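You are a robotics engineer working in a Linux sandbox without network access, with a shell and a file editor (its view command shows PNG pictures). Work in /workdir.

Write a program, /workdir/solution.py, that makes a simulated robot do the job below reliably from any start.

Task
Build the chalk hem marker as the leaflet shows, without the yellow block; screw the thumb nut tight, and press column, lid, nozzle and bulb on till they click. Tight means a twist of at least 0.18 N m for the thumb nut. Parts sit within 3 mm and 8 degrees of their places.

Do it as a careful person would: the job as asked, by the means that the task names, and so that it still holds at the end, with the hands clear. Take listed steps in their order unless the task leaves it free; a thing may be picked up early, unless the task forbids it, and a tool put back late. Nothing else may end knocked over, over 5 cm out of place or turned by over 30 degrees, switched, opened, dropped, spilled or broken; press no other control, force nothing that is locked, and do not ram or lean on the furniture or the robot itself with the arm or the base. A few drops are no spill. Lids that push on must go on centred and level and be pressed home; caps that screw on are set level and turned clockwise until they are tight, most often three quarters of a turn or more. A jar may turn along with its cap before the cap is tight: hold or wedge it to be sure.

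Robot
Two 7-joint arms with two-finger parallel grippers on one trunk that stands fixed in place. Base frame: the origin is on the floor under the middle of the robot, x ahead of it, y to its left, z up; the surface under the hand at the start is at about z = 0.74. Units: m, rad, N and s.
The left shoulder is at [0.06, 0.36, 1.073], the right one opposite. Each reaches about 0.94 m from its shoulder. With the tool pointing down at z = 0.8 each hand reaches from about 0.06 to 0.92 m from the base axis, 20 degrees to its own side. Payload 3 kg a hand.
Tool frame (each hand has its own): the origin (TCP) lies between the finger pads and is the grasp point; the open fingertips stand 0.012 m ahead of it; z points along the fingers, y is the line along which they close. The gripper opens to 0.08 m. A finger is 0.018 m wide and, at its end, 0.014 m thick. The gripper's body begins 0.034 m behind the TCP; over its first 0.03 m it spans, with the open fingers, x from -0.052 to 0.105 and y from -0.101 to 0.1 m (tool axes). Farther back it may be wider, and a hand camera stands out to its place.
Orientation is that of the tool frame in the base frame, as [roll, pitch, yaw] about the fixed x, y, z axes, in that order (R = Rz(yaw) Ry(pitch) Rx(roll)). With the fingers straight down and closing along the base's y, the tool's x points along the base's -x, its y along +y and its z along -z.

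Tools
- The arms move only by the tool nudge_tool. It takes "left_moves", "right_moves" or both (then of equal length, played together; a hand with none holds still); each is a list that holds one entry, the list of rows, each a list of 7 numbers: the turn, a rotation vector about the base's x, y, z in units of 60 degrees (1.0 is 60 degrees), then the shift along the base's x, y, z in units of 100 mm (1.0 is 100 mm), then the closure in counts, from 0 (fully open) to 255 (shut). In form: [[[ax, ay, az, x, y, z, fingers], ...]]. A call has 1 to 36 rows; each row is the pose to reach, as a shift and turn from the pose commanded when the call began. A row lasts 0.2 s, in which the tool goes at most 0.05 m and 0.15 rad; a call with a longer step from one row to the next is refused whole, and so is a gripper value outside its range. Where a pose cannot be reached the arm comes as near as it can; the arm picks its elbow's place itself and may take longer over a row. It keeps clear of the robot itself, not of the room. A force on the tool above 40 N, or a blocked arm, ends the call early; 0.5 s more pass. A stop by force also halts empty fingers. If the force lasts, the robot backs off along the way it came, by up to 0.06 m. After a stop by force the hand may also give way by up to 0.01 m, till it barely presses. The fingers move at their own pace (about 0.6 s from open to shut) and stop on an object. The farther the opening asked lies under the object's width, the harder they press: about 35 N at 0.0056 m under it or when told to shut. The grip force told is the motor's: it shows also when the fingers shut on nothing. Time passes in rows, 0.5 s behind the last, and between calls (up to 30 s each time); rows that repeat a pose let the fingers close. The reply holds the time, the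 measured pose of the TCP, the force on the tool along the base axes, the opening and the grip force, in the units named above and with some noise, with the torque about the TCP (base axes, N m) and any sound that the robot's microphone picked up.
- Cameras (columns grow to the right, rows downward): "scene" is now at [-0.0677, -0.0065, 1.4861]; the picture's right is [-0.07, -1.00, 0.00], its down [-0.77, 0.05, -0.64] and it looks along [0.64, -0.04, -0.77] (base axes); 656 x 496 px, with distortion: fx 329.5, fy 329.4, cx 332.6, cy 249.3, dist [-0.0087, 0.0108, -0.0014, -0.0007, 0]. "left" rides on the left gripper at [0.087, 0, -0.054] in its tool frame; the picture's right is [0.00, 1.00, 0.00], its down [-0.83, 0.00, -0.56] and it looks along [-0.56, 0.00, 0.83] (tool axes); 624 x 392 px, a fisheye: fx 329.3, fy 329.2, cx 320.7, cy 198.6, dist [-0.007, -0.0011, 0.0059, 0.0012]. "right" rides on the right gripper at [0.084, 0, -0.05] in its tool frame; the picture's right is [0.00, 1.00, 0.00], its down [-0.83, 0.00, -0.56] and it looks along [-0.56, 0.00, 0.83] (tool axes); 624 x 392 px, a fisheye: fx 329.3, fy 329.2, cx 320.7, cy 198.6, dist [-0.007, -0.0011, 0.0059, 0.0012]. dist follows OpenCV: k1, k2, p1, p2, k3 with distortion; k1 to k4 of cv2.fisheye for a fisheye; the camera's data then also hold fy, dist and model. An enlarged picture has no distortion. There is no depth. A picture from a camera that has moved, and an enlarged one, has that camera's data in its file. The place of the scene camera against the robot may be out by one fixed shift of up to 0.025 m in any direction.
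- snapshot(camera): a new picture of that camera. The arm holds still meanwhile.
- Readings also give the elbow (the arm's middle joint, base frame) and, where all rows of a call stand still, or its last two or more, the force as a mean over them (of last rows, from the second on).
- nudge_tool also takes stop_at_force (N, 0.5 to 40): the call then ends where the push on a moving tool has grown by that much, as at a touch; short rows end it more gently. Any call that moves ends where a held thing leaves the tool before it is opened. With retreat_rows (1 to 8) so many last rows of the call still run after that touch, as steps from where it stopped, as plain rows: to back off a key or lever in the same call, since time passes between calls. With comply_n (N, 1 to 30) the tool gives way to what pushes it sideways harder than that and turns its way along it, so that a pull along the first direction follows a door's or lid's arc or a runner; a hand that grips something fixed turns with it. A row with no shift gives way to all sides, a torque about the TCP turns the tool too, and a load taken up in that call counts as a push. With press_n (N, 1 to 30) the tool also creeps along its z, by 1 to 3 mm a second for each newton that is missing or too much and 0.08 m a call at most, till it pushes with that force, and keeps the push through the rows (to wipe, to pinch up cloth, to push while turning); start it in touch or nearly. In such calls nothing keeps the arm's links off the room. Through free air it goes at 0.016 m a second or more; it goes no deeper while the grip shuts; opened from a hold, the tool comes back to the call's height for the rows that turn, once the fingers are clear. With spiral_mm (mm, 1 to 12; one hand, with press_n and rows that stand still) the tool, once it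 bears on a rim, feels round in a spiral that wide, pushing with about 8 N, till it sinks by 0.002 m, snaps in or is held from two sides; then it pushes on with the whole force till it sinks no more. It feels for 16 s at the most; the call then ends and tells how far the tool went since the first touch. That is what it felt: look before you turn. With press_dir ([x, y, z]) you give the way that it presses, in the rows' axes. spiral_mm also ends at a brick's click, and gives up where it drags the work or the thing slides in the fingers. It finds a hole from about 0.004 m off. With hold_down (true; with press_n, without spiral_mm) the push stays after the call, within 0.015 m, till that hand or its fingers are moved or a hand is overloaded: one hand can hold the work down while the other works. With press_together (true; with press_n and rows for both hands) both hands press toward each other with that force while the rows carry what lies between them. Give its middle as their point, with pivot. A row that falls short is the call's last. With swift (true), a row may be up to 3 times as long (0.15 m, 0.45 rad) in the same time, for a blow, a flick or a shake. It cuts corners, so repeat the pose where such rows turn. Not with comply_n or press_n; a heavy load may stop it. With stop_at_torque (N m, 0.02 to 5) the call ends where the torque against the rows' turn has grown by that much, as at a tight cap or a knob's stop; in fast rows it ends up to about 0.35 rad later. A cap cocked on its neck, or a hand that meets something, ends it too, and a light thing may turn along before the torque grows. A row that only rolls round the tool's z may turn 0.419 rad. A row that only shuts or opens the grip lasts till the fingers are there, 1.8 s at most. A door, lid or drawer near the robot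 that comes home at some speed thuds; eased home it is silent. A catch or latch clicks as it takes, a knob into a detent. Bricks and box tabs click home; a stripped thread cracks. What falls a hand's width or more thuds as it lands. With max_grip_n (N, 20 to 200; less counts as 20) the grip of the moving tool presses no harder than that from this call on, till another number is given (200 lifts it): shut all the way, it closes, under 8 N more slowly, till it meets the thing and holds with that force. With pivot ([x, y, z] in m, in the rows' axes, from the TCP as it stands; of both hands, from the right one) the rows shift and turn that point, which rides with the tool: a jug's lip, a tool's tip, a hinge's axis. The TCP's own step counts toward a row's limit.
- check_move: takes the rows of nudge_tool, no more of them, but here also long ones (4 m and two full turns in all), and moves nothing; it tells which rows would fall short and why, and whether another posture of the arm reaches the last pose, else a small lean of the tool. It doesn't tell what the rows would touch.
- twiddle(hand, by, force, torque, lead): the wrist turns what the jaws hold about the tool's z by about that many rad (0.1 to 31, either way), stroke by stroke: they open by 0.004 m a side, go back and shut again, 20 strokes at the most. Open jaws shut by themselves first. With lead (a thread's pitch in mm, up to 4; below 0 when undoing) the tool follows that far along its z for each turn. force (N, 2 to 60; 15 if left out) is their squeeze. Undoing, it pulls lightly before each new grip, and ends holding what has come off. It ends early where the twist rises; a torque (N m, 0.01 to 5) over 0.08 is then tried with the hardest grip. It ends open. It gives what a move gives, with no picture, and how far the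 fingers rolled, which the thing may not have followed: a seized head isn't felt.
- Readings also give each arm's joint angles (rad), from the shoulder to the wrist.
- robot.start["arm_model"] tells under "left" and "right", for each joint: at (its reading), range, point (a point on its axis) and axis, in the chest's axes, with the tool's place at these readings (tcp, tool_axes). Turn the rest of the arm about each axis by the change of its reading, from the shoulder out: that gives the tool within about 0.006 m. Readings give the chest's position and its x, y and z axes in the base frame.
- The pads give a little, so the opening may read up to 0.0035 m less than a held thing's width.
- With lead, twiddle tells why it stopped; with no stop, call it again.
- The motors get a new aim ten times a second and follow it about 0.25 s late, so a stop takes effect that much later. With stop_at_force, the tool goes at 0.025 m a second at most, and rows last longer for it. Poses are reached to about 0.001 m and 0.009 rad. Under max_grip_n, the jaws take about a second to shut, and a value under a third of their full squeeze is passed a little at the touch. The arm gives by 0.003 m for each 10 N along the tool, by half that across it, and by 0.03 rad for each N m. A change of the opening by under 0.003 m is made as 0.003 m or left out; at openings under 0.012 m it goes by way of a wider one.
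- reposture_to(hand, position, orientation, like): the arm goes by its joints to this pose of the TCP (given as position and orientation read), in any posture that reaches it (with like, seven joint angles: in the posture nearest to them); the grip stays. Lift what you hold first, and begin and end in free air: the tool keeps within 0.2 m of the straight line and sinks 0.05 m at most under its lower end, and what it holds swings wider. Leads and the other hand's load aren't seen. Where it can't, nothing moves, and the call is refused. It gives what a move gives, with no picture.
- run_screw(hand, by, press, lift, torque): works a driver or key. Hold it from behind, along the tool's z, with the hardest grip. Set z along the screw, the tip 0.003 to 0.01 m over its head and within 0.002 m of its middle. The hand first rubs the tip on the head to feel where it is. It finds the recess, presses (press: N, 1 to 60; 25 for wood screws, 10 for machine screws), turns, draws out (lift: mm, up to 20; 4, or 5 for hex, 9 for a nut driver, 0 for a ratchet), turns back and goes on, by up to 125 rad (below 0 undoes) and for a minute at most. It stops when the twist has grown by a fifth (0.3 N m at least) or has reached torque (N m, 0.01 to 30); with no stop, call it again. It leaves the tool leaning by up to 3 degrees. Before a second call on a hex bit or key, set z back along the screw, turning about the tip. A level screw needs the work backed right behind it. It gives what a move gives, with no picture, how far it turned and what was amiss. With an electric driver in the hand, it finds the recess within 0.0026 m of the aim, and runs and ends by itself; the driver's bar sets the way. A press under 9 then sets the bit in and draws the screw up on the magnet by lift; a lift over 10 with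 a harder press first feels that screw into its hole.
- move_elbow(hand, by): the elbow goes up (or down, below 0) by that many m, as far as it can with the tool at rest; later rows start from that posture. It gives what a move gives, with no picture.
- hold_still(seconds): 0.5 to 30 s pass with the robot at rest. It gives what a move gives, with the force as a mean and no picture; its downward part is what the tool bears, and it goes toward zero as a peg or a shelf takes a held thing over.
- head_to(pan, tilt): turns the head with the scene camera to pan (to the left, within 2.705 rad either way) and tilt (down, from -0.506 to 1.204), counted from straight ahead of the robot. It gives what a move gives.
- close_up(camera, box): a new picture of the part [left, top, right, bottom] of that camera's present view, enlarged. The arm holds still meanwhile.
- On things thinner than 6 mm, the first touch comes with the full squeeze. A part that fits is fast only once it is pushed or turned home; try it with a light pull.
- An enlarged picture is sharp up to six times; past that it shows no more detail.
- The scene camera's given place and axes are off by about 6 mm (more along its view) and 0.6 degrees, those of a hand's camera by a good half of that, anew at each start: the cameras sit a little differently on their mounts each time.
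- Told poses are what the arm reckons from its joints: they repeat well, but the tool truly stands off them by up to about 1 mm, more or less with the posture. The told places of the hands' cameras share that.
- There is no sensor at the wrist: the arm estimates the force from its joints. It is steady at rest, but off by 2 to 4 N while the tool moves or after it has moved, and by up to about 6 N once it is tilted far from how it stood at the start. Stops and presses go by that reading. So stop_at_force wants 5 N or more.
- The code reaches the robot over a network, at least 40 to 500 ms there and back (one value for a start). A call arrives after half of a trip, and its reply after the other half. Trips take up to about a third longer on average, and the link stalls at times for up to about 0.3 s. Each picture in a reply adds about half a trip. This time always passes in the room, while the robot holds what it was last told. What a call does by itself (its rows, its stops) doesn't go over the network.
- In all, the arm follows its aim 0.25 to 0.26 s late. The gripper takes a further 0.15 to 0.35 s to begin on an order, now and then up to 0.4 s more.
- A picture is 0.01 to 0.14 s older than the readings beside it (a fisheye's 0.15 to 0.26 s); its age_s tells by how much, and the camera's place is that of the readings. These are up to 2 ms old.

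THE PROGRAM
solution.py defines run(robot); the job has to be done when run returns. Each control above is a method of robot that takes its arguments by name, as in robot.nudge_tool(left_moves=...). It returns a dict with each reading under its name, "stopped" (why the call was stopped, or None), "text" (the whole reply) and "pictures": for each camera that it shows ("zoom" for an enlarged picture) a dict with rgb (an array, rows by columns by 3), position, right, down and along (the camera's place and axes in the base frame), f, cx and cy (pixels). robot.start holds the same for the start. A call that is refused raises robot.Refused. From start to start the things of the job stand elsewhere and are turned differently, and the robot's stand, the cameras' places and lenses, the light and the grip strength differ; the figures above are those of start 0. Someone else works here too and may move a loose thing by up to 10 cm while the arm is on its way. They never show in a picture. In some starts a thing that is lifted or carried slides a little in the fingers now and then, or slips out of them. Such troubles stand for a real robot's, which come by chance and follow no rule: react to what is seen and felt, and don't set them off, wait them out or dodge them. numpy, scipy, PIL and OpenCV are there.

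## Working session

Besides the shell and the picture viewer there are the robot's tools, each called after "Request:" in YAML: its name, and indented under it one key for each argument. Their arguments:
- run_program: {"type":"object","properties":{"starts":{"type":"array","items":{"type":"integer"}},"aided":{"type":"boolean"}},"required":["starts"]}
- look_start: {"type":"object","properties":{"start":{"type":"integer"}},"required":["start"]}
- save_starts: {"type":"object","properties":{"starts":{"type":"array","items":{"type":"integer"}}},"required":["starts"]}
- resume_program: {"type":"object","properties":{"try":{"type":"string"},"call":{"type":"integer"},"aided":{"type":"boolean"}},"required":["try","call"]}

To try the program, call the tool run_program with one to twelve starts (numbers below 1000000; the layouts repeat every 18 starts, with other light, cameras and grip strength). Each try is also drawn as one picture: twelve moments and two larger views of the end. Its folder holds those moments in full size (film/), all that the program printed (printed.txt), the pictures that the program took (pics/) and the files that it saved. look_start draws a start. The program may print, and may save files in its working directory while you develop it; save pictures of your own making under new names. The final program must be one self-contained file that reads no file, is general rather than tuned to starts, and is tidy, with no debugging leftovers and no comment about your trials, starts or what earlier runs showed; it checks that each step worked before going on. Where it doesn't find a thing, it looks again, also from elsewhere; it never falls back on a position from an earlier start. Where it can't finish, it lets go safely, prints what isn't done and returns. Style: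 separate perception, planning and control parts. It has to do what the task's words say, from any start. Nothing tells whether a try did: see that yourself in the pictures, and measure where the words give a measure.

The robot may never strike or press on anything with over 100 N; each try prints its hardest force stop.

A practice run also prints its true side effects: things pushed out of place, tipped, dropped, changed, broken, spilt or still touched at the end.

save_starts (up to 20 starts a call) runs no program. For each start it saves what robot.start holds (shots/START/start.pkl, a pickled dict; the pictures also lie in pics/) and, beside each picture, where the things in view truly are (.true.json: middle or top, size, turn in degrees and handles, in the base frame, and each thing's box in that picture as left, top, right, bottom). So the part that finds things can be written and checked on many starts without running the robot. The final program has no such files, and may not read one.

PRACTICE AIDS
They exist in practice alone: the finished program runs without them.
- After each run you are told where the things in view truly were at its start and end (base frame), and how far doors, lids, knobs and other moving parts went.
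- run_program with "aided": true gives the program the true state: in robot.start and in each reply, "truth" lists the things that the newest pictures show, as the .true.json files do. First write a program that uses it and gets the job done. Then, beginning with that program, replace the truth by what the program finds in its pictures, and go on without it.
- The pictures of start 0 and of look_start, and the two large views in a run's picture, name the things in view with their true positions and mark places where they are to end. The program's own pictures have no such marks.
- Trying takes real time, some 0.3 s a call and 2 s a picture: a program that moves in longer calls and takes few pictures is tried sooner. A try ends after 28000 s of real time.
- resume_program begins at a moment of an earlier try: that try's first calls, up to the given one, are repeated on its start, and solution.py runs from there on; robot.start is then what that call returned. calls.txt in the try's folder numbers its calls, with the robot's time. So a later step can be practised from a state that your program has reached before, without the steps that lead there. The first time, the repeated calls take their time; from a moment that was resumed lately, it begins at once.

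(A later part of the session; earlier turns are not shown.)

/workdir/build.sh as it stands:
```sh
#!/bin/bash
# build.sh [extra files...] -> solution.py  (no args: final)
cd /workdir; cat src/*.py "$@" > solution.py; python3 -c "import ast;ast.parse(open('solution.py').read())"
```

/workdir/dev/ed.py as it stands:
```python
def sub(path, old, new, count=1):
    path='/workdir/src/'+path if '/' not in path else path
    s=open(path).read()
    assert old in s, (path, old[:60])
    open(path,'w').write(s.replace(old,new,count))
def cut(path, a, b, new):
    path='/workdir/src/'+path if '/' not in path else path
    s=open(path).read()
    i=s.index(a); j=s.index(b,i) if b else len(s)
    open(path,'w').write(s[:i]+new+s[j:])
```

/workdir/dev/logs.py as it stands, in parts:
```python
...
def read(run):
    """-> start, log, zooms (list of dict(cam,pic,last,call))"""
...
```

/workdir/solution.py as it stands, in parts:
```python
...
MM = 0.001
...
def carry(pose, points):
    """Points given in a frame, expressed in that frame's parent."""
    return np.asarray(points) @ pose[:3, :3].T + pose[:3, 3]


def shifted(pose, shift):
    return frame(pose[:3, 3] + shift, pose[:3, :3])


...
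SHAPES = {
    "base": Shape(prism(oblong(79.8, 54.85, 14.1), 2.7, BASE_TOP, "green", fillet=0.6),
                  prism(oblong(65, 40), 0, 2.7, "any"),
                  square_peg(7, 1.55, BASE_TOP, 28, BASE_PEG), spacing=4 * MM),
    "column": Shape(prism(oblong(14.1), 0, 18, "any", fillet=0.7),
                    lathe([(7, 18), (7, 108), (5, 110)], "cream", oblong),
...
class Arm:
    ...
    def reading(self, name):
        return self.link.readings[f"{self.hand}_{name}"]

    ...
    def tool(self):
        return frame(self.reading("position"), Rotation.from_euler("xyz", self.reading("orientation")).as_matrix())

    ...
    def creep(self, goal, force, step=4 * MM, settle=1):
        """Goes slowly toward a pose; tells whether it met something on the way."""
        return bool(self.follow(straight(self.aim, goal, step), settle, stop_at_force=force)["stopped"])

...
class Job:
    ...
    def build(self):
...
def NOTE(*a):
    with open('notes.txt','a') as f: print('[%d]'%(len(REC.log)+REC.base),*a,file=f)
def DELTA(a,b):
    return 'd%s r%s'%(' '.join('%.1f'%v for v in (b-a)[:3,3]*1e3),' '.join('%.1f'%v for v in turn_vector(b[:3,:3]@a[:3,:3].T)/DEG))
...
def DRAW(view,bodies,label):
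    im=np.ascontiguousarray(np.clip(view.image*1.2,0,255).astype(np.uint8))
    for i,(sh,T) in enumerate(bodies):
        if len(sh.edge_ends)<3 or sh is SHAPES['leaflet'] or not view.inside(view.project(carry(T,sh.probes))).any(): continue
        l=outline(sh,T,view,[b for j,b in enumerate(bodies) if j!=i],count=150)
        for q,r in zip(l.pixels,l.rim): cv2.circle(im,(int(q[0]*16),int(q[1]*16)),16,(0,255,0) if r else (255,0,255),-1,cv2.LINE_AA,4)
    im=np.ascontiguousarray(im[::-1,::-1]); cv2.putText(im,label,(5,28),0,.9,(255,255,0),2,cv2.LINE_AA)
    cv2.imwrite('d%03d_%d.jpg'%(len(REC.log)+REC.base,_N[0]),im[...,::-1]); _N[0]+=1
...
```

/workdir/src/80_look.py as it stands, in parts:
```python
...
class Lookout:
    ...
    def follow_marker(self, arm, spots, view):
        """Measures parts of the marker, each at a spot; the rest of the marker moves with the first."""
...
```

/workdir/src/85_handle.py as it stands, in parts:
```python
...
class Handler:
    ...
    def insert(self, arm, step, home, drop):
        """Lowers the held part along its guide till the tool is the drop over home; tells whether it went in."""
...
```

```bash
cd /workdir; cat src/80_look.py
```

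```text
# =============================================================================
# Looking: cameras taken to where they see what is wanted
# =============================================================================

def box_points(middle, half):
    return middle + np.array(list(itertools.product((-1, 1), repeat=3))) * half


def levelled(board):
    return frame((*board[:2, 3], BOARD_TOP), turn(heading(board) * Z))


class Lookout:
    """Keeps the world up to date."""

    def __init__(self, rig):
        self.rig, self.world = rig, rig.world
        self.false_leads = {name: [] for name in SYMMETRY}     # where a part seemed to be and was not

    def overview(self):
        """A sharp view of the whole table from the scene camera."""
        self.rig.park()
        regions = [box_points((0.125, 0, 0), (0.375, 0.5, 0)) + np.repeat([0, 0.28], 4)[:, None] * Z]
        regions += [box_points((x, y, 0), (0.15, 0.17, 0)) for x in (-0.12, 0.12) for y in (0.33, 0, -0.33)]
        view = mosaic([self.rig.scene.picture(np.eye(4), carry(self.world.board, region), 2) for region in regions])
        view.grey = self.rig.scene.grey = board_grey(view, self.world)
        return view

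    def sight_board(self):
        """The board's rough pose; the head is turned if it does not show."""
        for head in (None, (0, 0.8), (0.3, 0.9), (-0.3, 0.9)):
            if head:
                self.rig.turn_head(*head)
            fit = find_board(self.rig.scene.picture(np.eye(4), box_points((0.62, 0, BOARD_TOP), (0.32, 0.62, 0))))
            if fit.support > SURE:
                return frame(fit.pose[:3, 3], turn(heading(fit.pose) * Z))
        raise Trouble("the work board is nowhere to be seen")

    def survey(self):
        """Finds the board, the leaflet and the parts, and brings the three cameras to agree."""
        self.rig.park()
        rough, world, scene = self.sight_board(), self.world, self.rig.scene
        world.poses = {"rests": world.board}
        world.move(levelled(rough) @ inverse(world.board))
        view = self.overview()
        board = fit_board(view, rough).pose
        world.move(levelled(board) @ inverse(world.board))
        scene.mount = view.mount = world.board @ inverse(board) @ scene.mount
        world.poses["leaflet"] = find_leaflet(view, world)
        find_parts(view, world, list(SYMMETRY), world.board[:3, 3])
        if "base" not in world.poses:
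            self.search("base")
        self.register()

    def register(self):
        """Calibrates the hands' cameras, and moves the world to where they see the base and the board."""
        world, views = self.world, []
        for arm in self.rig.arms.values():
            self.view_from(world.middle("base"), 0.27, ["base"], [view.camera[:3, 2] for view in views], arm=arm)
            wide = arm.picture(carry(world.board, box_points((0, 0, 0), (0.17, 0.41, 0))))
            arm.camera.grey = wide.grey = board_grey(wide, world)
            self.calibrate(arm)
            wide.mount = arm.camera.mount
            close = arm.picture(box_points(world.middle("base"), (0.11, 0.11, 0.01)))
            views += [wide, close]
        found = locate("base", close, world)
        if not found:
            raise Trouble("the hands do not see the base")
        slack = [3 * MM] * 3 + [0.1 * DEG, 0.1 * DEG, 2 * DEG]
        base = fit_pose(SHAPES["base"], frame(found.pose[:3, 3], turn(heading(found.pose) * Z)),
                        views[1::2], slack, world.screens(["base"])).pose
        motion = frame(base[:3, 3] - world.poses["base"][:3, 3])
        motion[2, 3] = base[2, 3] - world.board[2, 3]
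        board = fit_pose(BOARD, motion @ world.board, [without_lines(view, 5) for view in views[::2]],
                         [1 * MM] * 3 + [0.1 * DEG, 0.1 * DEG, 1 * DEG], world.bodies(), 6 * MM, pivot=carry(inverse(world.board), base[:3, 3])).pose
        motion = turned(motion, turn((heading(board) - heading(world.board)) * Z), base[:3, 3])
        world.move(motion)
        world.poses["base"] = frame(base[:3, 3], turn(heading(base) * Z))
        self.rig.scene.mount = motion @ self.rig.scene.mount

    def calibrate(self, arm):
        views = [arm.picture(carry(arm.tool, box_points((0, y, 0.002), (0.012, 0.012, 0.012))), 14) for y in (-0.045, 0.045)]
        for view in views:
            view.tool, view.hand_bodies = np.eye(4), []
        fit = calibrate_mount(views)
        NOTE(f"{arm.hand} camera: support {fit.support:.2f}", ((inverse(arm.camera.told) @ fit.pose)[:3, 3] / MM).round(1))
        arm.camera.mount = fit.pose

    def refresh(self):
        """Finds the marker and the loose parts anew; what has not moved keeps its finer pose."""
        world, view = self.world, self.overview()
        marker = fit_marker(view, world)
        if marker.support > MARKER_SEEN and apart("base", marker.pose, world.poses["base"]) > 4 * MM:
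            world.correct("base", marker.pose)
        loose = [name for name in SYMMETRY if name not in world.built]
        before, trusted = {name: world.poses.pop(name) for name in loose if name in world.poses}, set(loose) - world.doubtful
        found = find_parts(view, world, loose, world.board[:3, 3])
        for name, pose in before.items():
            if name in found and apart(name, found[name].pose, pose) < 5 * MM and name in trusted:
                world.poses[name] = pose
                world.doubtful.discard(name)
            elif name not in found or (name in trusted and found[name].score < SURE):
                world.poses[name] = pose
                world.doubtful.add(name)
        NOTE("refresh", round(marker.support, 2), {name: (round(s.score, 2), name in before and round(apart(name, s.pose, before[name]) / MM)) for name, s in found.items()}, "missing", [name for name in loose if name not in world.poses])
        DRAW(view, world.bodies(), "refresh")

    def search(self, name):
        """Looks for a part that the scene camera does not show: where it fell, round the marker, then all over the table."""
        world = self.world
        spots = [np.r_[arm.lost_at[:2], world.board[2, 3]] for arm in self.rig.arms.values() if arm.lost_at is not None]
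        spots += [world.middle("base")] * 3 if "base" in world.poses else []
        close = len(spots)
        spots += list(carry(world.board, [(x, y, 0) for y in (0.2, 0.42, -0.2, -0.42, 0) for x in (-0.07, 0.2)]))
        sides = []
        for k, spot in enumerate(spots):
            try:
                arm = self.view_from(spot, 0.26, list(world.poses), sides if k < close else (), (40 if k < close else 25) * DEG)
                view = arm.picture(box_points(spot, (0.17, 0.17, 0)))
                sides.append(view.camera[:3, 2])
                lead = Finder(view, world, spot).search([name]).get(name)
                NOTE("search", lead and (round(lead.score, 2), lead.middle.round(3)))
                DRAW(view, world.bodies() + ([(SHAPES[name], lead.pose)] if lead else []), "search")
                if lead and all(np.linalg.norm(lead.middle - other) > 0.01 for other in self.false_leads[name]):
                    world.poses[name] = lead.pose
                    world.doubtful.add(name)
                    self.study(name)
                    return
            except Trouble:
                continue
        self.false_leads[name].clear()
        raise Trouble(f"the {name} is nowhere to be seen")

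    def close_view(self, arm, name):
        return arm.picture(box_points(self.world.middle(name), np.array([1, 1, 0.4]) * (SHAPES[name].radius + 0.02)), 0)

    def study(self, name):
        """Looks at a loose part from two sides, to be sure of how it lies."""
        world, views, guesses = self.world, [], []
        for _ in range(2):
            arm = self.view_from(world.middle(name), 0.13 + SHAPES[name].radius, [name],
                                 [view.camera[:3, 2] for view in views], 40 * DEG)
            views.append(self.close_view(arm, name))
            sighting = locate(name, views[-1], world)
            if sighting:
                world.poses[name] = sighting.pose
                guesses.append(sighting.pose)
        pair = fit_in_both(name, guesses, views, world) if guesses else []
        NOTE("study", name, [(round(s.score, 2), round(angle_between(s.pose[:3, 2], Z) / DEG)) for s in pair], pair and DELTA(pair[0].pose, pair[1].pose))
        for view, s in zip(views, pair):
            DRAW(view, [(SHAPES[name], s.pose)], f"study {name} {s.score:.2f}")
        if not pair or max(sighting.score for sighting in pair) < 0.5:
            self.false_leads[name].append(world.middle(name))
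            del world.poses[name]
            raise Trouble(f"the {name} is not where it seemed to be")
        best, other = sorted(pair, key=lambda sighting: -sighting.score)
        agree = other.score > 0.5 and apart(name, best.pose, other.pose) < 5 * MM
        world.poses[name] = midway(name, best.pose, other.pose) if agree else best.pose
        world.doubtful.discard(name)

    def inspect(self, arm, name):
        """Measures a loose part and its neighbours from where the hand is."""
        world, shape, before = self.world, SHAPES[name], self.world.poses[name]
        view = self.close_view(arm, name)
        sighting = locate(name, view, world)
        NOTE("inspect", name, sighting and (round(sighting.score, 2), ((sighting.middle - world.middle(name)) / MM).round(1), round(angle_between(sighting.pose[:3, 2], Z) / DEG, 1)))
        if not sighting:
            DRAW(view, world.bodies(), f"{name} gone")
            del world.poses[name]
            raise Trouble(f"the {name} is not where it was")
        world.poses[name] = pose = sighting.pose
        rest = lying_flat(name, pose, world)
        if rest is not None:
            world.poses[name] = anchored(settled(name, pose), rest, shape.middle, view, 0)
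        elif (steady := as_before(name, before, sighting, view, world)) is not None:
            world.poses[name] = steady
        else:
            world.doubtful.add(name)
        DRAW(view, world.bodies(), f"{name} {sighting.score:.2f}")
        near = [other for other in SYMMETRY if other in world.poses and other not in world.built + [name]
                and np.linalg.norm(world.middle(other) - world.middle(name)) < SHAPES[other].radius + 0.07]
        if near:
            view = arm.picture(np.concatenate([carry(world.poses[other], SHAPES[other].corners) for other in near]), 25)
            for other in near:
                seen = Finder(view, world.without([other]), world.middle(other)).again(other, world.poses[other])
                if seen.score > SURE:
                    world.poses[other] = seen.pose

    def sight_held(self, arm, name):
        """Measures how a part sits between the fingers, unless it is squashed out of shape; tells whether it is there."""
        if name in SOFT and arm.gap < arm.cargo_width - 4 * MM:
            return arm.gripping
        shape, hold = arm.cargo
        core = shape.corners[np.linalg.norm(shape.corners[:, :2], axis=1) < 0.04]
        view = arm.picture(carry(arm.tool @ hold, core), 22, of_cargo=True)
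        held = fit_held(shape, hold, view, self.world.screens(), (3 if name in SOFT else 1.5) * DEG)
        NOTE("held", name, round(held.support, 2), DELTA(hold, held.pose), "gap", arm.gap)
        DRAW(view, [(shape, view.tool @ held.pose)], f"{name} {held.support:.2f}")
        if held.support > SIGHTED:
            arm.cargo = shape, held.pose
        return held.support > SIGHTED

    def sight_seat(self, arm, step, hover):
        """Measures a held part and what takes it, from near a pose that hovers over its seat."""
        world, guides = self.world, guide_spots(step, self.world)
        spots = np.concatenate(list(guides.values()))
        pose = plan_sight(arm.model, arm.camera.mount, hover, spots, Obstacles(world), world.bodies(guides), arm.gap, arm.cargo)
        self.rig.lower_to(arm, pose)
        if not self.sight_held(arm, step.name):
            raise Trouble(f"the {step.name} does not show between the fingers")
        view = arm.picture(np.r_[spots, spots - 0.02 * Z], 25)
        self.follow_marker(arm, {name: points.mean(0) for name, points in guides.items()}, view)

    def find_marker(self, arm):
        """Measures where the marker stands as a whole, as seen from where the hand is."""
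        world = self.world
        view = arm.picture(np.concatenate([carry(world.poses[name], SHAPES[name].corners) for name in world.built]), 25)
        fit = fit_marker(view, world)
        NOTE("marker", round(fit.support, 2), fit.count, DELTA(world.poses["base"], fit.pose))
        if fit.support > MARKER_SEEN:
            world.correct("base", fit.pose)
        DRAW(view, world.bodies(), f"marker {fit.support:.2f}")

    def follow_marker(self, arm, spots, view):
        """Measures parts of the marker, each at a spot; the rest of the marker moves with the first."""
        world = self.world
        for name, spot in spots.items():
            guide = fit_built(name, world.poses[name], spot, view, world.screens([name]))
            if guide.support < 0.5:
                self.find_marker(arm)
                guide = fit_built(name, world.poses[name], spot, view, world.screens([name]))
            NOTE("guide", name, round(guide.support, 2), guide.count, DELTA(world.poses[name], guide.pose))
            if guide.support < SIGHTED:
                DRAW(view, world.bodies(), f"{name} gone")
                raise Trouble(f"the {name} is not where it was")
            if name == next(iter(spots)):
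                world.correct(name, guide.pose)
            world.poses[name] = guide.pose
        DRAW(view, world.bodies(), f"guide {guide.support:.2f}")

    def view_guide(self, step):
        """Takes a hand to where it sees a step's guide, and measures the marker from there; gives its arm."""
        shape, half = SHAPES[step.name], step.entry * MM / 2
        arm = self.view_from(carry(seat_of(step, self.world), shape.middle + half * Z), 0.13 + shape.radius + half,
                             [step.name, step.on], slant=40 * DEG)
        self.find_marker(arm)
        return arm

    def look_at_guide(self, step):
        """Looks for a part on its own guide. Gives the arm that looked, and whether the part is down in its place."""
        world, shape, arm = self.world, SHAPES[step.name], self.view_guide(step)
        seat = seat_of(step, world)
        view = arm.picture(np.r_[carry(seat, shape.corners), carry(seat, shape.corners + step.entry * MM * Z)], 25)
        sighting = fit_on_guide(step, seat, view, world.screens([step.name]))
        NOTE("on guide", round(sighting.score, 2), DELTA(seat, sighting.pose))
        DRAW(view, world.bodies([step.name]) + [(shape, sighting.pose)], f"{step.name} on guide {sighting.score:.2f}")
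        if sighting.score < SIGHTED:
            return arm, False
        seated = (sighting.pose - seat)[2, 3] < step.play + 1.5 * MM
        world.poses[step.name] = shifted(sighting.pose, (seat - sighting.pose)[2, 3] * seated * Z)
        world.doubtful.discard(step.name)
        return arm, seated

    def confirm(self, arm, step):
        """Whether a part that was let go sits in its place; if it does not seem to, it is looked at from elsewhere."""
        if self.check_seat(arm, step):
            return True
        arm = self.view_guide(step)
        self.world.poses[step.name] = seat_of(step, self.world)
        return self.check_seat(arm, step)

    def check_seat(self, arm, step):
        """Whether a part sits in its place, as seen from where the hand is."""
        world, shape = self.world, SHAPES[step.name]
        seat = world.poses[step.name]
        view = arm.picture(carry(seat, shape.corners), 25)
        slack = [1 * MM, 1 * MM, 2 * MM, 2 * DEG, 2 * DEG, 0.01 * DEG if step.symmetry == ROUND else 3 * DEG]
        fit = fit_from_starts(shape, pushed(seat, view, (2.5,)), view, slack, world.screens([step.name]), 2.5 * MM, 0.7)
        score = rate(step.name, fit.pose, view, world.screens([step.name]))
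        NOTE("seated", step.name, round(fit.support, 2), round(score, 2), fit.count, DELTA(seat, fit.pose))
        DRAW(view, world.bodies([step.name]) + [(shape, fit.pose)], f"{step.name} seated {fit.support:.2f}")
        found = anchored(fit.pose, seat, shape.middle, view)
        if (score < SIGHTED or np.linalg.norm((found - seat)[:2, 3]) > 4 * MM or abs((fit.pose - seat)[2, 3]) > 4 * MM
                or angle_between(fit.pose[:3, 2], Z) > 6 * DEG):
            return False
        world.poses[step.name] = turned(found, swing(found[:3, 2], Z), carry(found, shape.middle))
        world.poses[step.name][2, 3] = seat[2, 3]
        return True

    def review(self):
        """The steps whose parts, though they are out in the open, cannot be seen in their places from any side."""
        world, sides = self.world, []
        missed = [step for step in STEPS if step.name in ("nut", "jar", "lid", "nozzle", "pipe", "bulb")]
        while missed and len(sides) < 3:
            arm = self.view_from(world.middle("lid"), 0.22, world.built, sides, 48 * DEG)
            sides.append((arm.tool @ arm.camera.mount)[:3, 2])
            self.find_marker(arm)
            missed = [step for step in missed if not self.check_seat(arm, step)]
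        return missed

    def view_from(self, target, distance, subjects, avoid=(), slant=34 * DEG, arm=None):
        """Takes a hand to where its camera sees a target on the subjects; gives its arm."""
        first = arm or self.rig.arm_for(target)
        for arm in [first] + [other for other in self.rig.arms.values() if other is not first and arm is None]:
            pose = plan_view(arm.model, arm.camera.mount, arm.tool, target, distance, Obstacles(self.world),
                             self.world.bodies(subjects), OPEN, avoid, slant)
            if pose is not None:
                arm.opening = OPEN
                self.rig.go(arm, pose)
                return arm
        raise Trouble(f"no hand has a view of the {subjects[0]}")
```

```bash
cd /workdir; cat src/85_handle.py src/90_job.py
```

```text
# =============================================================================
# Handling
# =============================================================================

PRESSES = (22, 32)      # the forces (N) with which a click is sought
TIGHT = 0.18            # the twist (N m) that the nut has to bear
STROKE, STROKES = 240 * DEG, 9      # so many strokes of this length run the nut down the six turns of its thread
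ANY_YAW = np.arange(0, 360, 15) * DEG
NUT_GAP = 0.06          # the opening between two strokes


class Handler:
    """Picks parts up, puts them down and fits them."""

    def __init__(self, rig, lookout):
        self.rig, self.lookout, self.world = rig, lookout, rig.world
        self.fast = set()       # the parts that have clicked or are tight
        self.taken = None       # the part that was picked up last, and where it lay
        self.strokes = 0        # how many long strokes that part has had since

    def approach(self, name, plan):
        """Plans a transfer and brings the open hand behind its grasp, with the part seen from there."""
        world, transfer = self.world, None
        for _ in range(5):
            if name not in world.poses:
                self.lookout.search(name)
            if name in world.doubtful:
                self.lookout.study(name)
                transfer = None
            busy = next((hand for hand, arm in self.rig.arms.items() if not arm.parked), None)
            transfer = transfer or plan(self.rig.models, world, name, busy)
            if not transfer:
                world.doubtful.add(name)
                raise Trouble(f"there is no way to take the {name}")
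            arm = self.rig.arms[transfer.hand]
            NOTE("plan", name, transfer.hand, transfer.final, round(transfer.cost, 1), "slant", round(angle_between(transfer.pick[:3, 2], -Z) / DEG), round(angle_between((transfer.goal @ transfer.grip.tool)[:3, 2], -Z) / DEG), "tcp", (transfer.grip.tool[:3, 3] / MM).round(1))
            arm.opening = transfer.opening
            self.rig.go(arm, backed(transfer.pick, BACK_OFF))
            self.lookout.inspect(arm, name)
            transfer = adapted(transfer, arm.model, world, name)
            if transfer and name not in world.doubtful and arm.near(backed(transfer.pick, BACK_OFF), 0.012, 0.15):
                return transfer
        raise Trouble(f"the {name} does not keep still")

    def grasp(self, arm, name, transfer):
        grip = transfer.grip
        arm.opening = transfer.opening
        arm.glide(backed(transfer.pick, BACK_OFF - 0.01), 0.02)
        blocked = arm.creep(transfer.pick, TOUCH) and not arm.near(transfer.pick, 2 * MM)
        if not blocked:
            arm.set_fingers(0)
        NOTE("grasp", name, blocked, arm.gap, arm.reading("finger_force"), DELTA(transfer.pick, arm.tool))
        if blocked or not arm.gripping or not -grip.give < arm.gap - grip.width < 2 * MM:
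            self.release(arm, transfer.opening, backed(arm.aim, BACK_OFF))
            arm.model.shunned.append(transfer.pick)
            self.world.doubtful.add(name)
            raise Trouble(f"the fingers did not close on the {name}")
        short = carry(inverse(arm.tool), transfer.pick[:3, 3]) * (1, 0, 1)
        arm.cargo, arm.cargo_width = (SHAPES[name], shifted(inverse(grip.tool), short)), grip.width
        self.taken, self.strokes = (name, transfer.pick @ inverse(grip.tool)), 0
        del self.world.poses[name]
        self.fast.discard(name)
        self.rig.link.clicked = False
        arm.glide(shifted(arm.aim, 0.012 * Z), 0.006)

    def release(self, arm, opening, retreat):
        arm.cargo = None
        arm.set_fingers(opening)
        arm.glide(retreat, settle=SETTLE)

    def set_down(self, arm, name, goal):
        """Puts the held part down at a pose on the board, or as near to it as it comes."""
        shape = SHAPES[name]
        tool = goal @ inverse(arm.cargo[1])
        self.rig.go(arm, shifted(tool, 0.03 * Z))
        touched = arm.creep(shifted(tool, -4 * MM * Z), 6, 1.5 * MM)
        NOTE("set down", touched, DELTA(tool, arm.tool))
        self.world.poses[name] = pose = self.world.rested(shape, settled(name, arm.tool @ arm.cargo[1]))
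        if pose[2, 2] < 0.99:
            self.world.doubtful.add(name)
        self.release(arm, min(arm.gap + 2 * RELEASE, OPEN), backed(arm.aim, BACK_OFF))

    def put_back(self):
        """Sets what a hand holds down where it was taken from."""
        for arm in self.rig.arms.values():
            if arm.cargo:
                self.set_down(arm, *self.taken)

    def let_go(self):
        """Lowers what a hand still holds till it meets something, and lets go of it there."""
        for arm in self.rig.arms.values():
            if arm.cargo:
                arm.creep(shifted(arm.aim, (self.world.board[2, 3] - arm.aim[2, 3]) * Z), TOUCH)
                self.release(arm, min(arm.gap + RELEASE, OPEN), shifted(arm.aim, 0.06 * Z))

    def fit(self, arm, step, transfer):
        """Brings the held part onto its guide and down it, presses it if it clicks, and lets go."""
        world, entry = self.world, step.entry * MM
        drop = min(step.drops, key=lambda drop: abs(drop * MM - (transfer.goal - seat_of(step, world))[2, 3])) * MM

        def seat():
            return nearest_spin(seat_of(step, world), step.symmetry, transfer.goal)

        def tool_at(height):
            return shifted(seat(), height * Z) @ inverse(arm.cargo[1])

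        pressed = False
        for _ in range(4):
            self.lookout.sight_seat(arm, step, tool_at(entry + HOVER))
            gap = arm.gap
            arm.glide(tool_at(entry + HOVER), 0.01)
            arm.trim(tool_at(entry + 3 * MM))
            if abs(arm.gap - gap) > 2 * MM:     # the part has slid, or has sprung back into shape
                self.lookout.sight_held(arm, step.name)
                arm.trim(tool_at(entry + 3 * MM))
            if self.insert(arm, step, tool_at(0), drop):
                if step.fixing != "clicks" or self.press(arm, step) or pressed:
                    break
                pressed = True      # with no click it may stand beside its peg, so it is set on once more
            arm.glide(shifted(arm.aim, (tool_at(entry + HOVER) - arm.aim)[2, 3] * Z), 0.005)
        else:
            arm.model.shunned.append(tool_at(0))
            raise Trouble(f"the {step.name} did not go in")
        clear = shifted(arm.aim, (tool_at(entry + HOVER + 0.015) - arm.aim)[2, 3] * Z)
        world.poses[step.name] = seat_of(step, world)
        self.release(arm, transfer.grip.width + RELEASE, clear)

    def finish(self, arm, step):
        """Makes a part that was let go on its guide fast, and sees that it sits in its place."""
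        try:
            if step.fixing == "screws" and step.name not in self.fast:
                arm = self.screw(step)
                self.lookout.find_marker(arm)
                self.world.poses[step.name] = seat_of(step, self.world)
            if step.fixing == "clicks" and step.name not in self.fast:
                arm = self.press_on_top(step)
            if not self.lookout.confirm(arm, step):
                raise Trouble(f"the {step.name} does not sit in its place")
        except Trouble:
            del self.world.poses[step.name]
            raise
        self.world.built.append(step.name)

    def insert(self, arm, step, home, drop):
        """Lowers the held part along its guide till the tool is the drop over home; tells whether it went in."""
        def height():
            return (arm.tool - home)[2, 3]

        def is_in():
            return height() < drop + step.play or self.rig.link.clicked

        stuck_at = np.inf
        for feel in (False, True, False, True):
            if height() < stuck_at - 2 * MM:
                met = arm.creep(shifted(arm.aim, ((drop or -4 * MM) - height()) * Z), TOUCH, 2 * MM)
                NOTE("down", met, DELTA(home, arm.tool), arm.reading("wrist_force"), self.rig.link.readings.get("heard"))
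            if not is_in():
                stuck_at = height()
                arm.bear_down(feel)
                NOTE("feel" if feel else "bear", DELTA(home, arm.tool), EXTRA(self.rig.link.readings))
            if is_in() or (feel and height() > (step.entry - 2) * MM):
                break
        return is_in()

    def press(self, arm, step):
        """Pushes straight down, each time harder, till the part has clicked; tells whether it has."""
        for force in PRESSES:
            before = arm.tool
            arm.creep(shifted(arm.aim, -0.018 * Z), force, 1 * MM)
            NOTE("press", force, DELTA(before, arm.tool), arm.reading("wrist_force"), self.rig.link.readings.get("heard"))
            if self.rig.link.clicked:
                self.fast.add(step.name)
                return True
        return False

    def hover_over(self, name, height, opening, yaws=ANY_YAW, without=()):
        """Takes a hand, fingers down, over a part. Gives its arm, and its pose with the tips at a height on the part."""
        position = self.world.poses[name][:3, 3] + (height + FINGERTIP) * Z
        for arm in sorted(self.rig.arms.values(), key=lambda arm: arm.parked):
            pose = plan_upright(arm.model, arm.tool, position, yaws, Obstacles(self.world, without), opening)
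            if pose is not None:
                arm.opening = opening
                self.rig.go(arm, shifted(pose, 0.025 * Z))
                return arm, pose
        raise Trouble(f"the {name} cannot be reached from above")

    def press_on_top(self, step):
        """Presses a part home with shut fingers; gives the arm that did it."""
        arm, pose = self.hover_over(step.name, SHAPES[step.name].corners[:, 2].max() + 5 * MM, 0, without=[step.name])
        arm.creep(shifted(pose, -8 * MM * Z), TOUCH, 2 * MM)
        self.press(arm, step)
        arm.opening = 0.04
        arm.glide(shifted(pose, 0.04 * Z), settle=SETTLE)
        return arm

    def square_nozzle(self):
        """Turns the nozzle, which has play on its peg, in line with the base by a pinch on its flats."""
        world, opening = self.world, 0.032
        arm, pose = self.hover_over("nozzle", 28 * MM, opening, heading(world.poses["base"]) + np.radians([90, 270]))
        if not arm.creep(pose, TOUCH):
            arm.set_fingers(0, LIGHT)
        self.release(arm, opening, shifted(pose, 0.05 * Z))
        world.poses["nozzle"] = seat_of(STEP_OF["nozzle"], world)

    def screw(self, step):
        """Runs the nut that sits on its stud down with a light grip, and tightens it; gives the arm that did it."""
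        world = self.world
        world.poses[step.name] = before = seat_of(step, world)
        arm, pose = self.hover_over(step.name, 2.5 * MM, NUT_GAP)
        view = arm.picture(carry(world.poses["sleeve"], SHAPES["sleeve"].corners), 25)
        self.lookout.follow_marker(arm, {"sleeve": self.top_of("sleeve")}, view)
        world.poses[step.name] = seat_of(step, world)
        pose = shifted(pose, (world.poses[step.name] - before)[:3, 3])
        arm.glide(shifted(pose, 0.02 * Z))
        try:
            if arm.creep(pose, TOUCH):
                raise Trouble("the fingers do not get round the nut")
            while self.strokes < STROKES:
                self.take_nut(arm, LIGHT)
                self.strokes += 1
                self.turn_nut(arm, STROKE)
                arm.set_fingers(NUT_GAP)
            firm = 0
            for _ in range(20):
                firm = firm + 1 if self.tighten(arm) >= TIGHT else 0
                if firm == 2:
                    self.fast.add(step.name)
                    return arm
            raise Trouble("the nut did not get tight")
        finally:
            self.release(arm, NUT_GAP, shifted(arm.aim, 0.04 * Z))

    def take_nut(self, arm, squeeze):
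        arm.wind_back(STROKE)
        arm.set_fingers(0, squeeze)
        self.check_nut(arm)

    def turn_nut(self, arm, angle):
        arm.roll(angle)
        self.check_nut(arm)

    def check_nut(self, arm):
        if abs(arm.gap - STEP_OF["nut"].pinches[0].width * MM) > 2.5 * MM:
            raise Trouble("the nut is not between the fingers")

    def tighten(self, arm):
        """A short, slow stroke with a firm grip, in which the pads slip over one corner of a tight nut.

        Gives the most twist that the nut bore in it, counted from what the arm reads before and after.
        """
        self.take_nut(arm, FIRM)
        torques = [arm.reading("ft_torque")[2]]
        for _ in range(7):
            self.turn_nut(arm, 5 * DEG)
            torques.append(arm.reading("ft_torque")[2])
        NOTE("tighten", arm.gap, arm.reading("finger_force"), torques, self.rig.link.readings.get("heard"))
        arm.set_fingers(NUT_GAP)
        idle = np.linspace(torques[0], arm.reading("ft_torque")[2], len(torques))
        NOTE("twist", round(np.convolve(torques - idle, np.ones(3) / 3, "valid").max(), 2))
        return np.convolve(torques - idle, np.ones(3) / 3, "valid").max()

    def top_of(self, name):
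        return carry(self.world.poses[name], SHAPES[name].corners[:, 2].max() * Z)


# =============================================================================
# The job
# =============================================================================

TRIES = 8       # how often a piece of work is begun anew


class Job:
    def __init__(self, robot):
        self.rig = Rig(robot)
        self.world = self.rig.world
        self.lookout = Lookout(self.rig)
        self.handler = Handler(self.rig, self.lookout)

    def build(self):
        self.persist(self.lookout.survey, self.rig.park)
        for step in STEPS:
            self.bring_out(step)
        for step in STEPS:
            self.do(step)
        for _ in range(3):
            if not self.put_right():
                break

    def put_right(self):
        """Looks the finished marker over and mends what is amiss; tells whether anything was."""
        world = self.world
        missed = self.persist(self.lookout.review, self.lookout.refresh)
        for step in missed:
            world.built.remove(step.name)
            del world.poses[step.name]
            self.do(step, troubled=True)
        askew = abs(short_roll(world.poses["base"], world.poses["nozzle"])) > 4 * DEG
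        if askew:
            self.persist(self.handler.square_nozzle, self.lookout.refresh)
        return askew or bool(missed)

    def persist(self, work, recover, troubled=False):
        """Gives what the work gives; after trouble it recovers and begins anew."""
        for attempt in range(TRIES):
            try:
                if troubled or attempt:
                    recover()
                return work()
            except Trouble as trouble:
                NOTE("TROUBLE", trouble)
                if attempt == TRIES - 1:
                    raise
                print(f"Looking again: {trouble}.")

    def bring_out(self, step):
        """Lays a step's part in the open if the marker would come to stand in the way to it."""
        def work():
            if will_be_shut_in(self.rig.models, self.world, step.name):
                self.transfer(step, plan_afresh)

        self.persist(work, self.take_stock)

    def do(self, step, troubled=False):
        def work():
            for _ in range(4):
                if step.name not in self.world.built:
                    self.transfer(step, plan_transfer)
            if step.name not in self.world.built:
                raise Trouble(f"the {step.name} does not come to lie so that it can be fitted")

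        self.persist(work, functools.partial(self.recover, step), troubled)

    def transfer(self, step, plan):
        """Takes a step's part, and fits it or sets it down for a better grip."""
        transfer = self.handler.approach(step.name, plan)
        arm = self.rig.arms[transfer.hand]
        self.handler.grasp(arm, step.name, transfer)
        if transfer.final:
            self.handler.fit(arm, step, transfer)
            self.handler.finish(arm, step)
        else:
            self.handler.set_down(arm, step.name, transfer.goal)

    def take_stock(self):
        self.handler.put_back()
        self.lookout.refresh()

    def recover(self, step):
        """Empties the hands and looks at everything anew; a part that has got to its place is finished there."""
        self.take_stock()
        if step.name not in self.world.poses or step.name in self.world.doubtful:
            arm, seated = self.lookout.look_at_guide(step)
            if seated:
                self.handler.finish(arm, step)

    def wind_up(self):
        """Empties the hands, takes them out of the way, and tells what is not done."""
        for chore in (self.handler.put_back, self.handler.let_go, self.rig.park):
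            try:
                chore()
            except Trouble as trouble:
                print(f"While clearing the hands: {trouble}.")
        missing = [step.name for step in STEPS if step.name not in self.world.built]
        loose = [step.name for step in STEPS if step.fixing != "rests" and step.name not in self.handler.fast]
        for fault, names in (("not fitted", missing), ("not made fast", [name for name in loose if name not in missing])):
            if names:
                print(f"Not done; {fault}: {', '.join(names)}.")
        if not missing and not loose:
            print("The hem marker is built.")


def run(robot):
    job = Job(robot)
    try:
        job.build()
    except Trouble as trouble:
        print(f"Giving up: {trouble}.")
    finally:
        job.wind_up()
```

```bash
cd /workdir; python3 - <<'E'
import sys; sys.path.insert(0,'dev')
from ed import *
sub('80_look.py','''        for view, s in zip(views, pair):
            DRAW(view, [(SHAPES[name], s.pose)], f"study {name} {s.score:.2f}")
''','''        NOTE(*[DRAW(view, [(SHAPES[name], s.pose)], f"study {name} {s.score:.2f}") or "" for view, s in zip(views, pair)])
''')
sub('85_handle.py','touched = arm.creep(shifted(tool, -4','arm.creep(shifted(tool, -4')
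sub('85_handle.py','NOTE("set down", touched,','NOTE("set down",')
sub('85_handle.py','met = arm.creep(','arm.creep(')
sub('85_handle.py','NOTE("down", met,','NOTE("down",')
sub('85_handle.py','''            before = arm.tool
''','''            NOTE("before press", (arm.tool[:3, 3] / MM).round(1))
''')
sub('85_handle.py','DELTA(before, arm.tool), arm.reading("wrist_force")','(arm.tool[:3, 3] / MM).round(1), arm.reading("wrist_force")')
sub('85_handle.py','''        self.lookout.follow_marker(arm, {"sleeve": self.top_of("sleeve")}, view)
''','''        top = carry(world.poses["sleeve"], SHAPES["sleeve"].corners[:, 2].max() * Z)
        self.lookout.follow_marker(arm, {"sleeve": top}, view)
''')
sub('85_handle.py','''
    def top_of(self, name):
        return carry(self.world.poses[name], SHAPES[name].corners[:, 2].max() * Z)
''','')
open('build.sh','w').write('''#!/bin/bash
# build.sh [extra files...] -> solution.py  (no args: final, with the development lines left out)
cd /workdir
if [ $# -eq 0 ]; then cat src/*.py | grep -vE '^\\s*(NOTE|DRAW)\\(' > solution.py; else cat src/*.py "$@" > solution.py; fi
python3 -c "import ast;ast.parse(open('solution.py').read())"
''')
E
./build.sh; python3 dev/undefined.py; wc -l solution.py; awk 'length>120{print FILENAME":"FNR": "length}' solution.py | wc -l; grep -n "\.count\b\|\.spread\b\|hand_bodies\|\bside\b" solution.py
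```

```text
unused ['run', 'side']
unused methods ['run']
unknown attrs []
2887 solution.py
24
209:    """The polygon with each side cut into so many pieces, to loft it to a round outline."""
271:OPEN_PADS = Shape(*[loft([(side * (oblong(8.8, thick / 2) + (0, 40.05 + thick / 2)), z)
272:                          for thick, z in ((8.53, -5.2), (9.77, 9.8))], "black") for side in (1, -1)])
278:    return [frame(side * gap / 2 * Y, np.diag([side, side, 1.0])) for side in (1, -1)]
281:def hand_bodies(tool, gap):
530:    def __init__(self, picture, tool, mount, grey=(128, 128, 128), hand_bodies=()):
537:        self.hand_bodies = list(hand_bodies)
639:    keep = keep[~hidden(view.camera[:3, 3], lifted, [(shape, pose), *others, *view.hand_bodies])]
672:        self.count = len(self.line.points)
673:        if self.count:
684:        rows, best = np.arange(self.count), weights.argmax(1)
721:        sets = [m for m in sets if m.count >= 8]
783:def peaks_of(image, side, count, least=0.0):
785:    peaks = np.argwhere((image == cv2.dilate(image, np.ones((side, side)))) & (image > least))
802:            side = np.exp(-beyond ** 2) * (np.abs(offsets @ axes[1 - k]) < BOARD_HALF[1 - k])
804:            response *= cv2.filter2D(outward, -1, side / side.sum(), borderType=cv2.BORDER_CONSTANT).clip(0)
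825:    seen = view.inside(pixels) & ~hidden(view.camera[:3, 3], spots, world.bodies() + view.hand_bodies)
908:    seen = view.inside(pixels) & ~hidden(eye, points, [(shape, pose), *others, *view.hand_bodies])
909:    if matches.count < 15 or seen.sum() < 0.15 * len(pick):
916:    free = line.rim & ~hidden(eye, beside_points, [(shape, pose), *others, *view.hand_bodies])
971:        for shape, pose in self.world.bodies(decks) + self.view.hand_bodies:
1569:    The view is about slant off the vertical, and comes from another side than the directions to avoid.
1592:    back, side = unit(np.cross(Z, hover[:3, 1])), hover[:3, 1]
1595:        shift = (x * back + y * side + z * Z) * MM
1599:        unseen = hidden(camera[:3, 3], spots, bodies + hand_bodies(pose, gap) + [(cargo[0], pose @ cargo[1])]) \
1627:CROSSING = 0.24                             # how far a hand goes over to the other hand's side
1663:    for pinch, side, lean in itertools.product(step.pinches, (0, 180) if step.symmetry == 1 else (0,), LEANS):
1665:        faces = frame(middle * MM * Z, turn((side + pinch.spin) * DEG * Z) @ turn(pinch.tip * DEG * X))
1715:    side = np.sign(model.shoulder[1])
1716:    costs = np.where((slant < 92 * DEG) & (side * tools[:, 1, 3] > -CROSSING), 0.8 * slant ** 2, np.inf)
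1731:    return costs + 1.0 * ramp(side * tools[:, 1, 3], -0.05, -CROSSING) + 1.5 * model.distrust(tools)
1797:    """Taking a part at a pose: by the given grips, or by its usual ones from any side that is alike."""
2168:        view.hand_bodies = hand_bodies(view.tool, self.gap)
2170:            view.hand_bodies.append((self.cargo[0], view.tool @ self.cargo[1]))
2190:        """The arm that is out already if the point is near the middle, else the one on its side."""
2312:            view.tool, view.hand_bodies = np.eye(4), []
2497:        """The steps whose parts, though they are out in the open, cannot be seen in their places from any side."""
```

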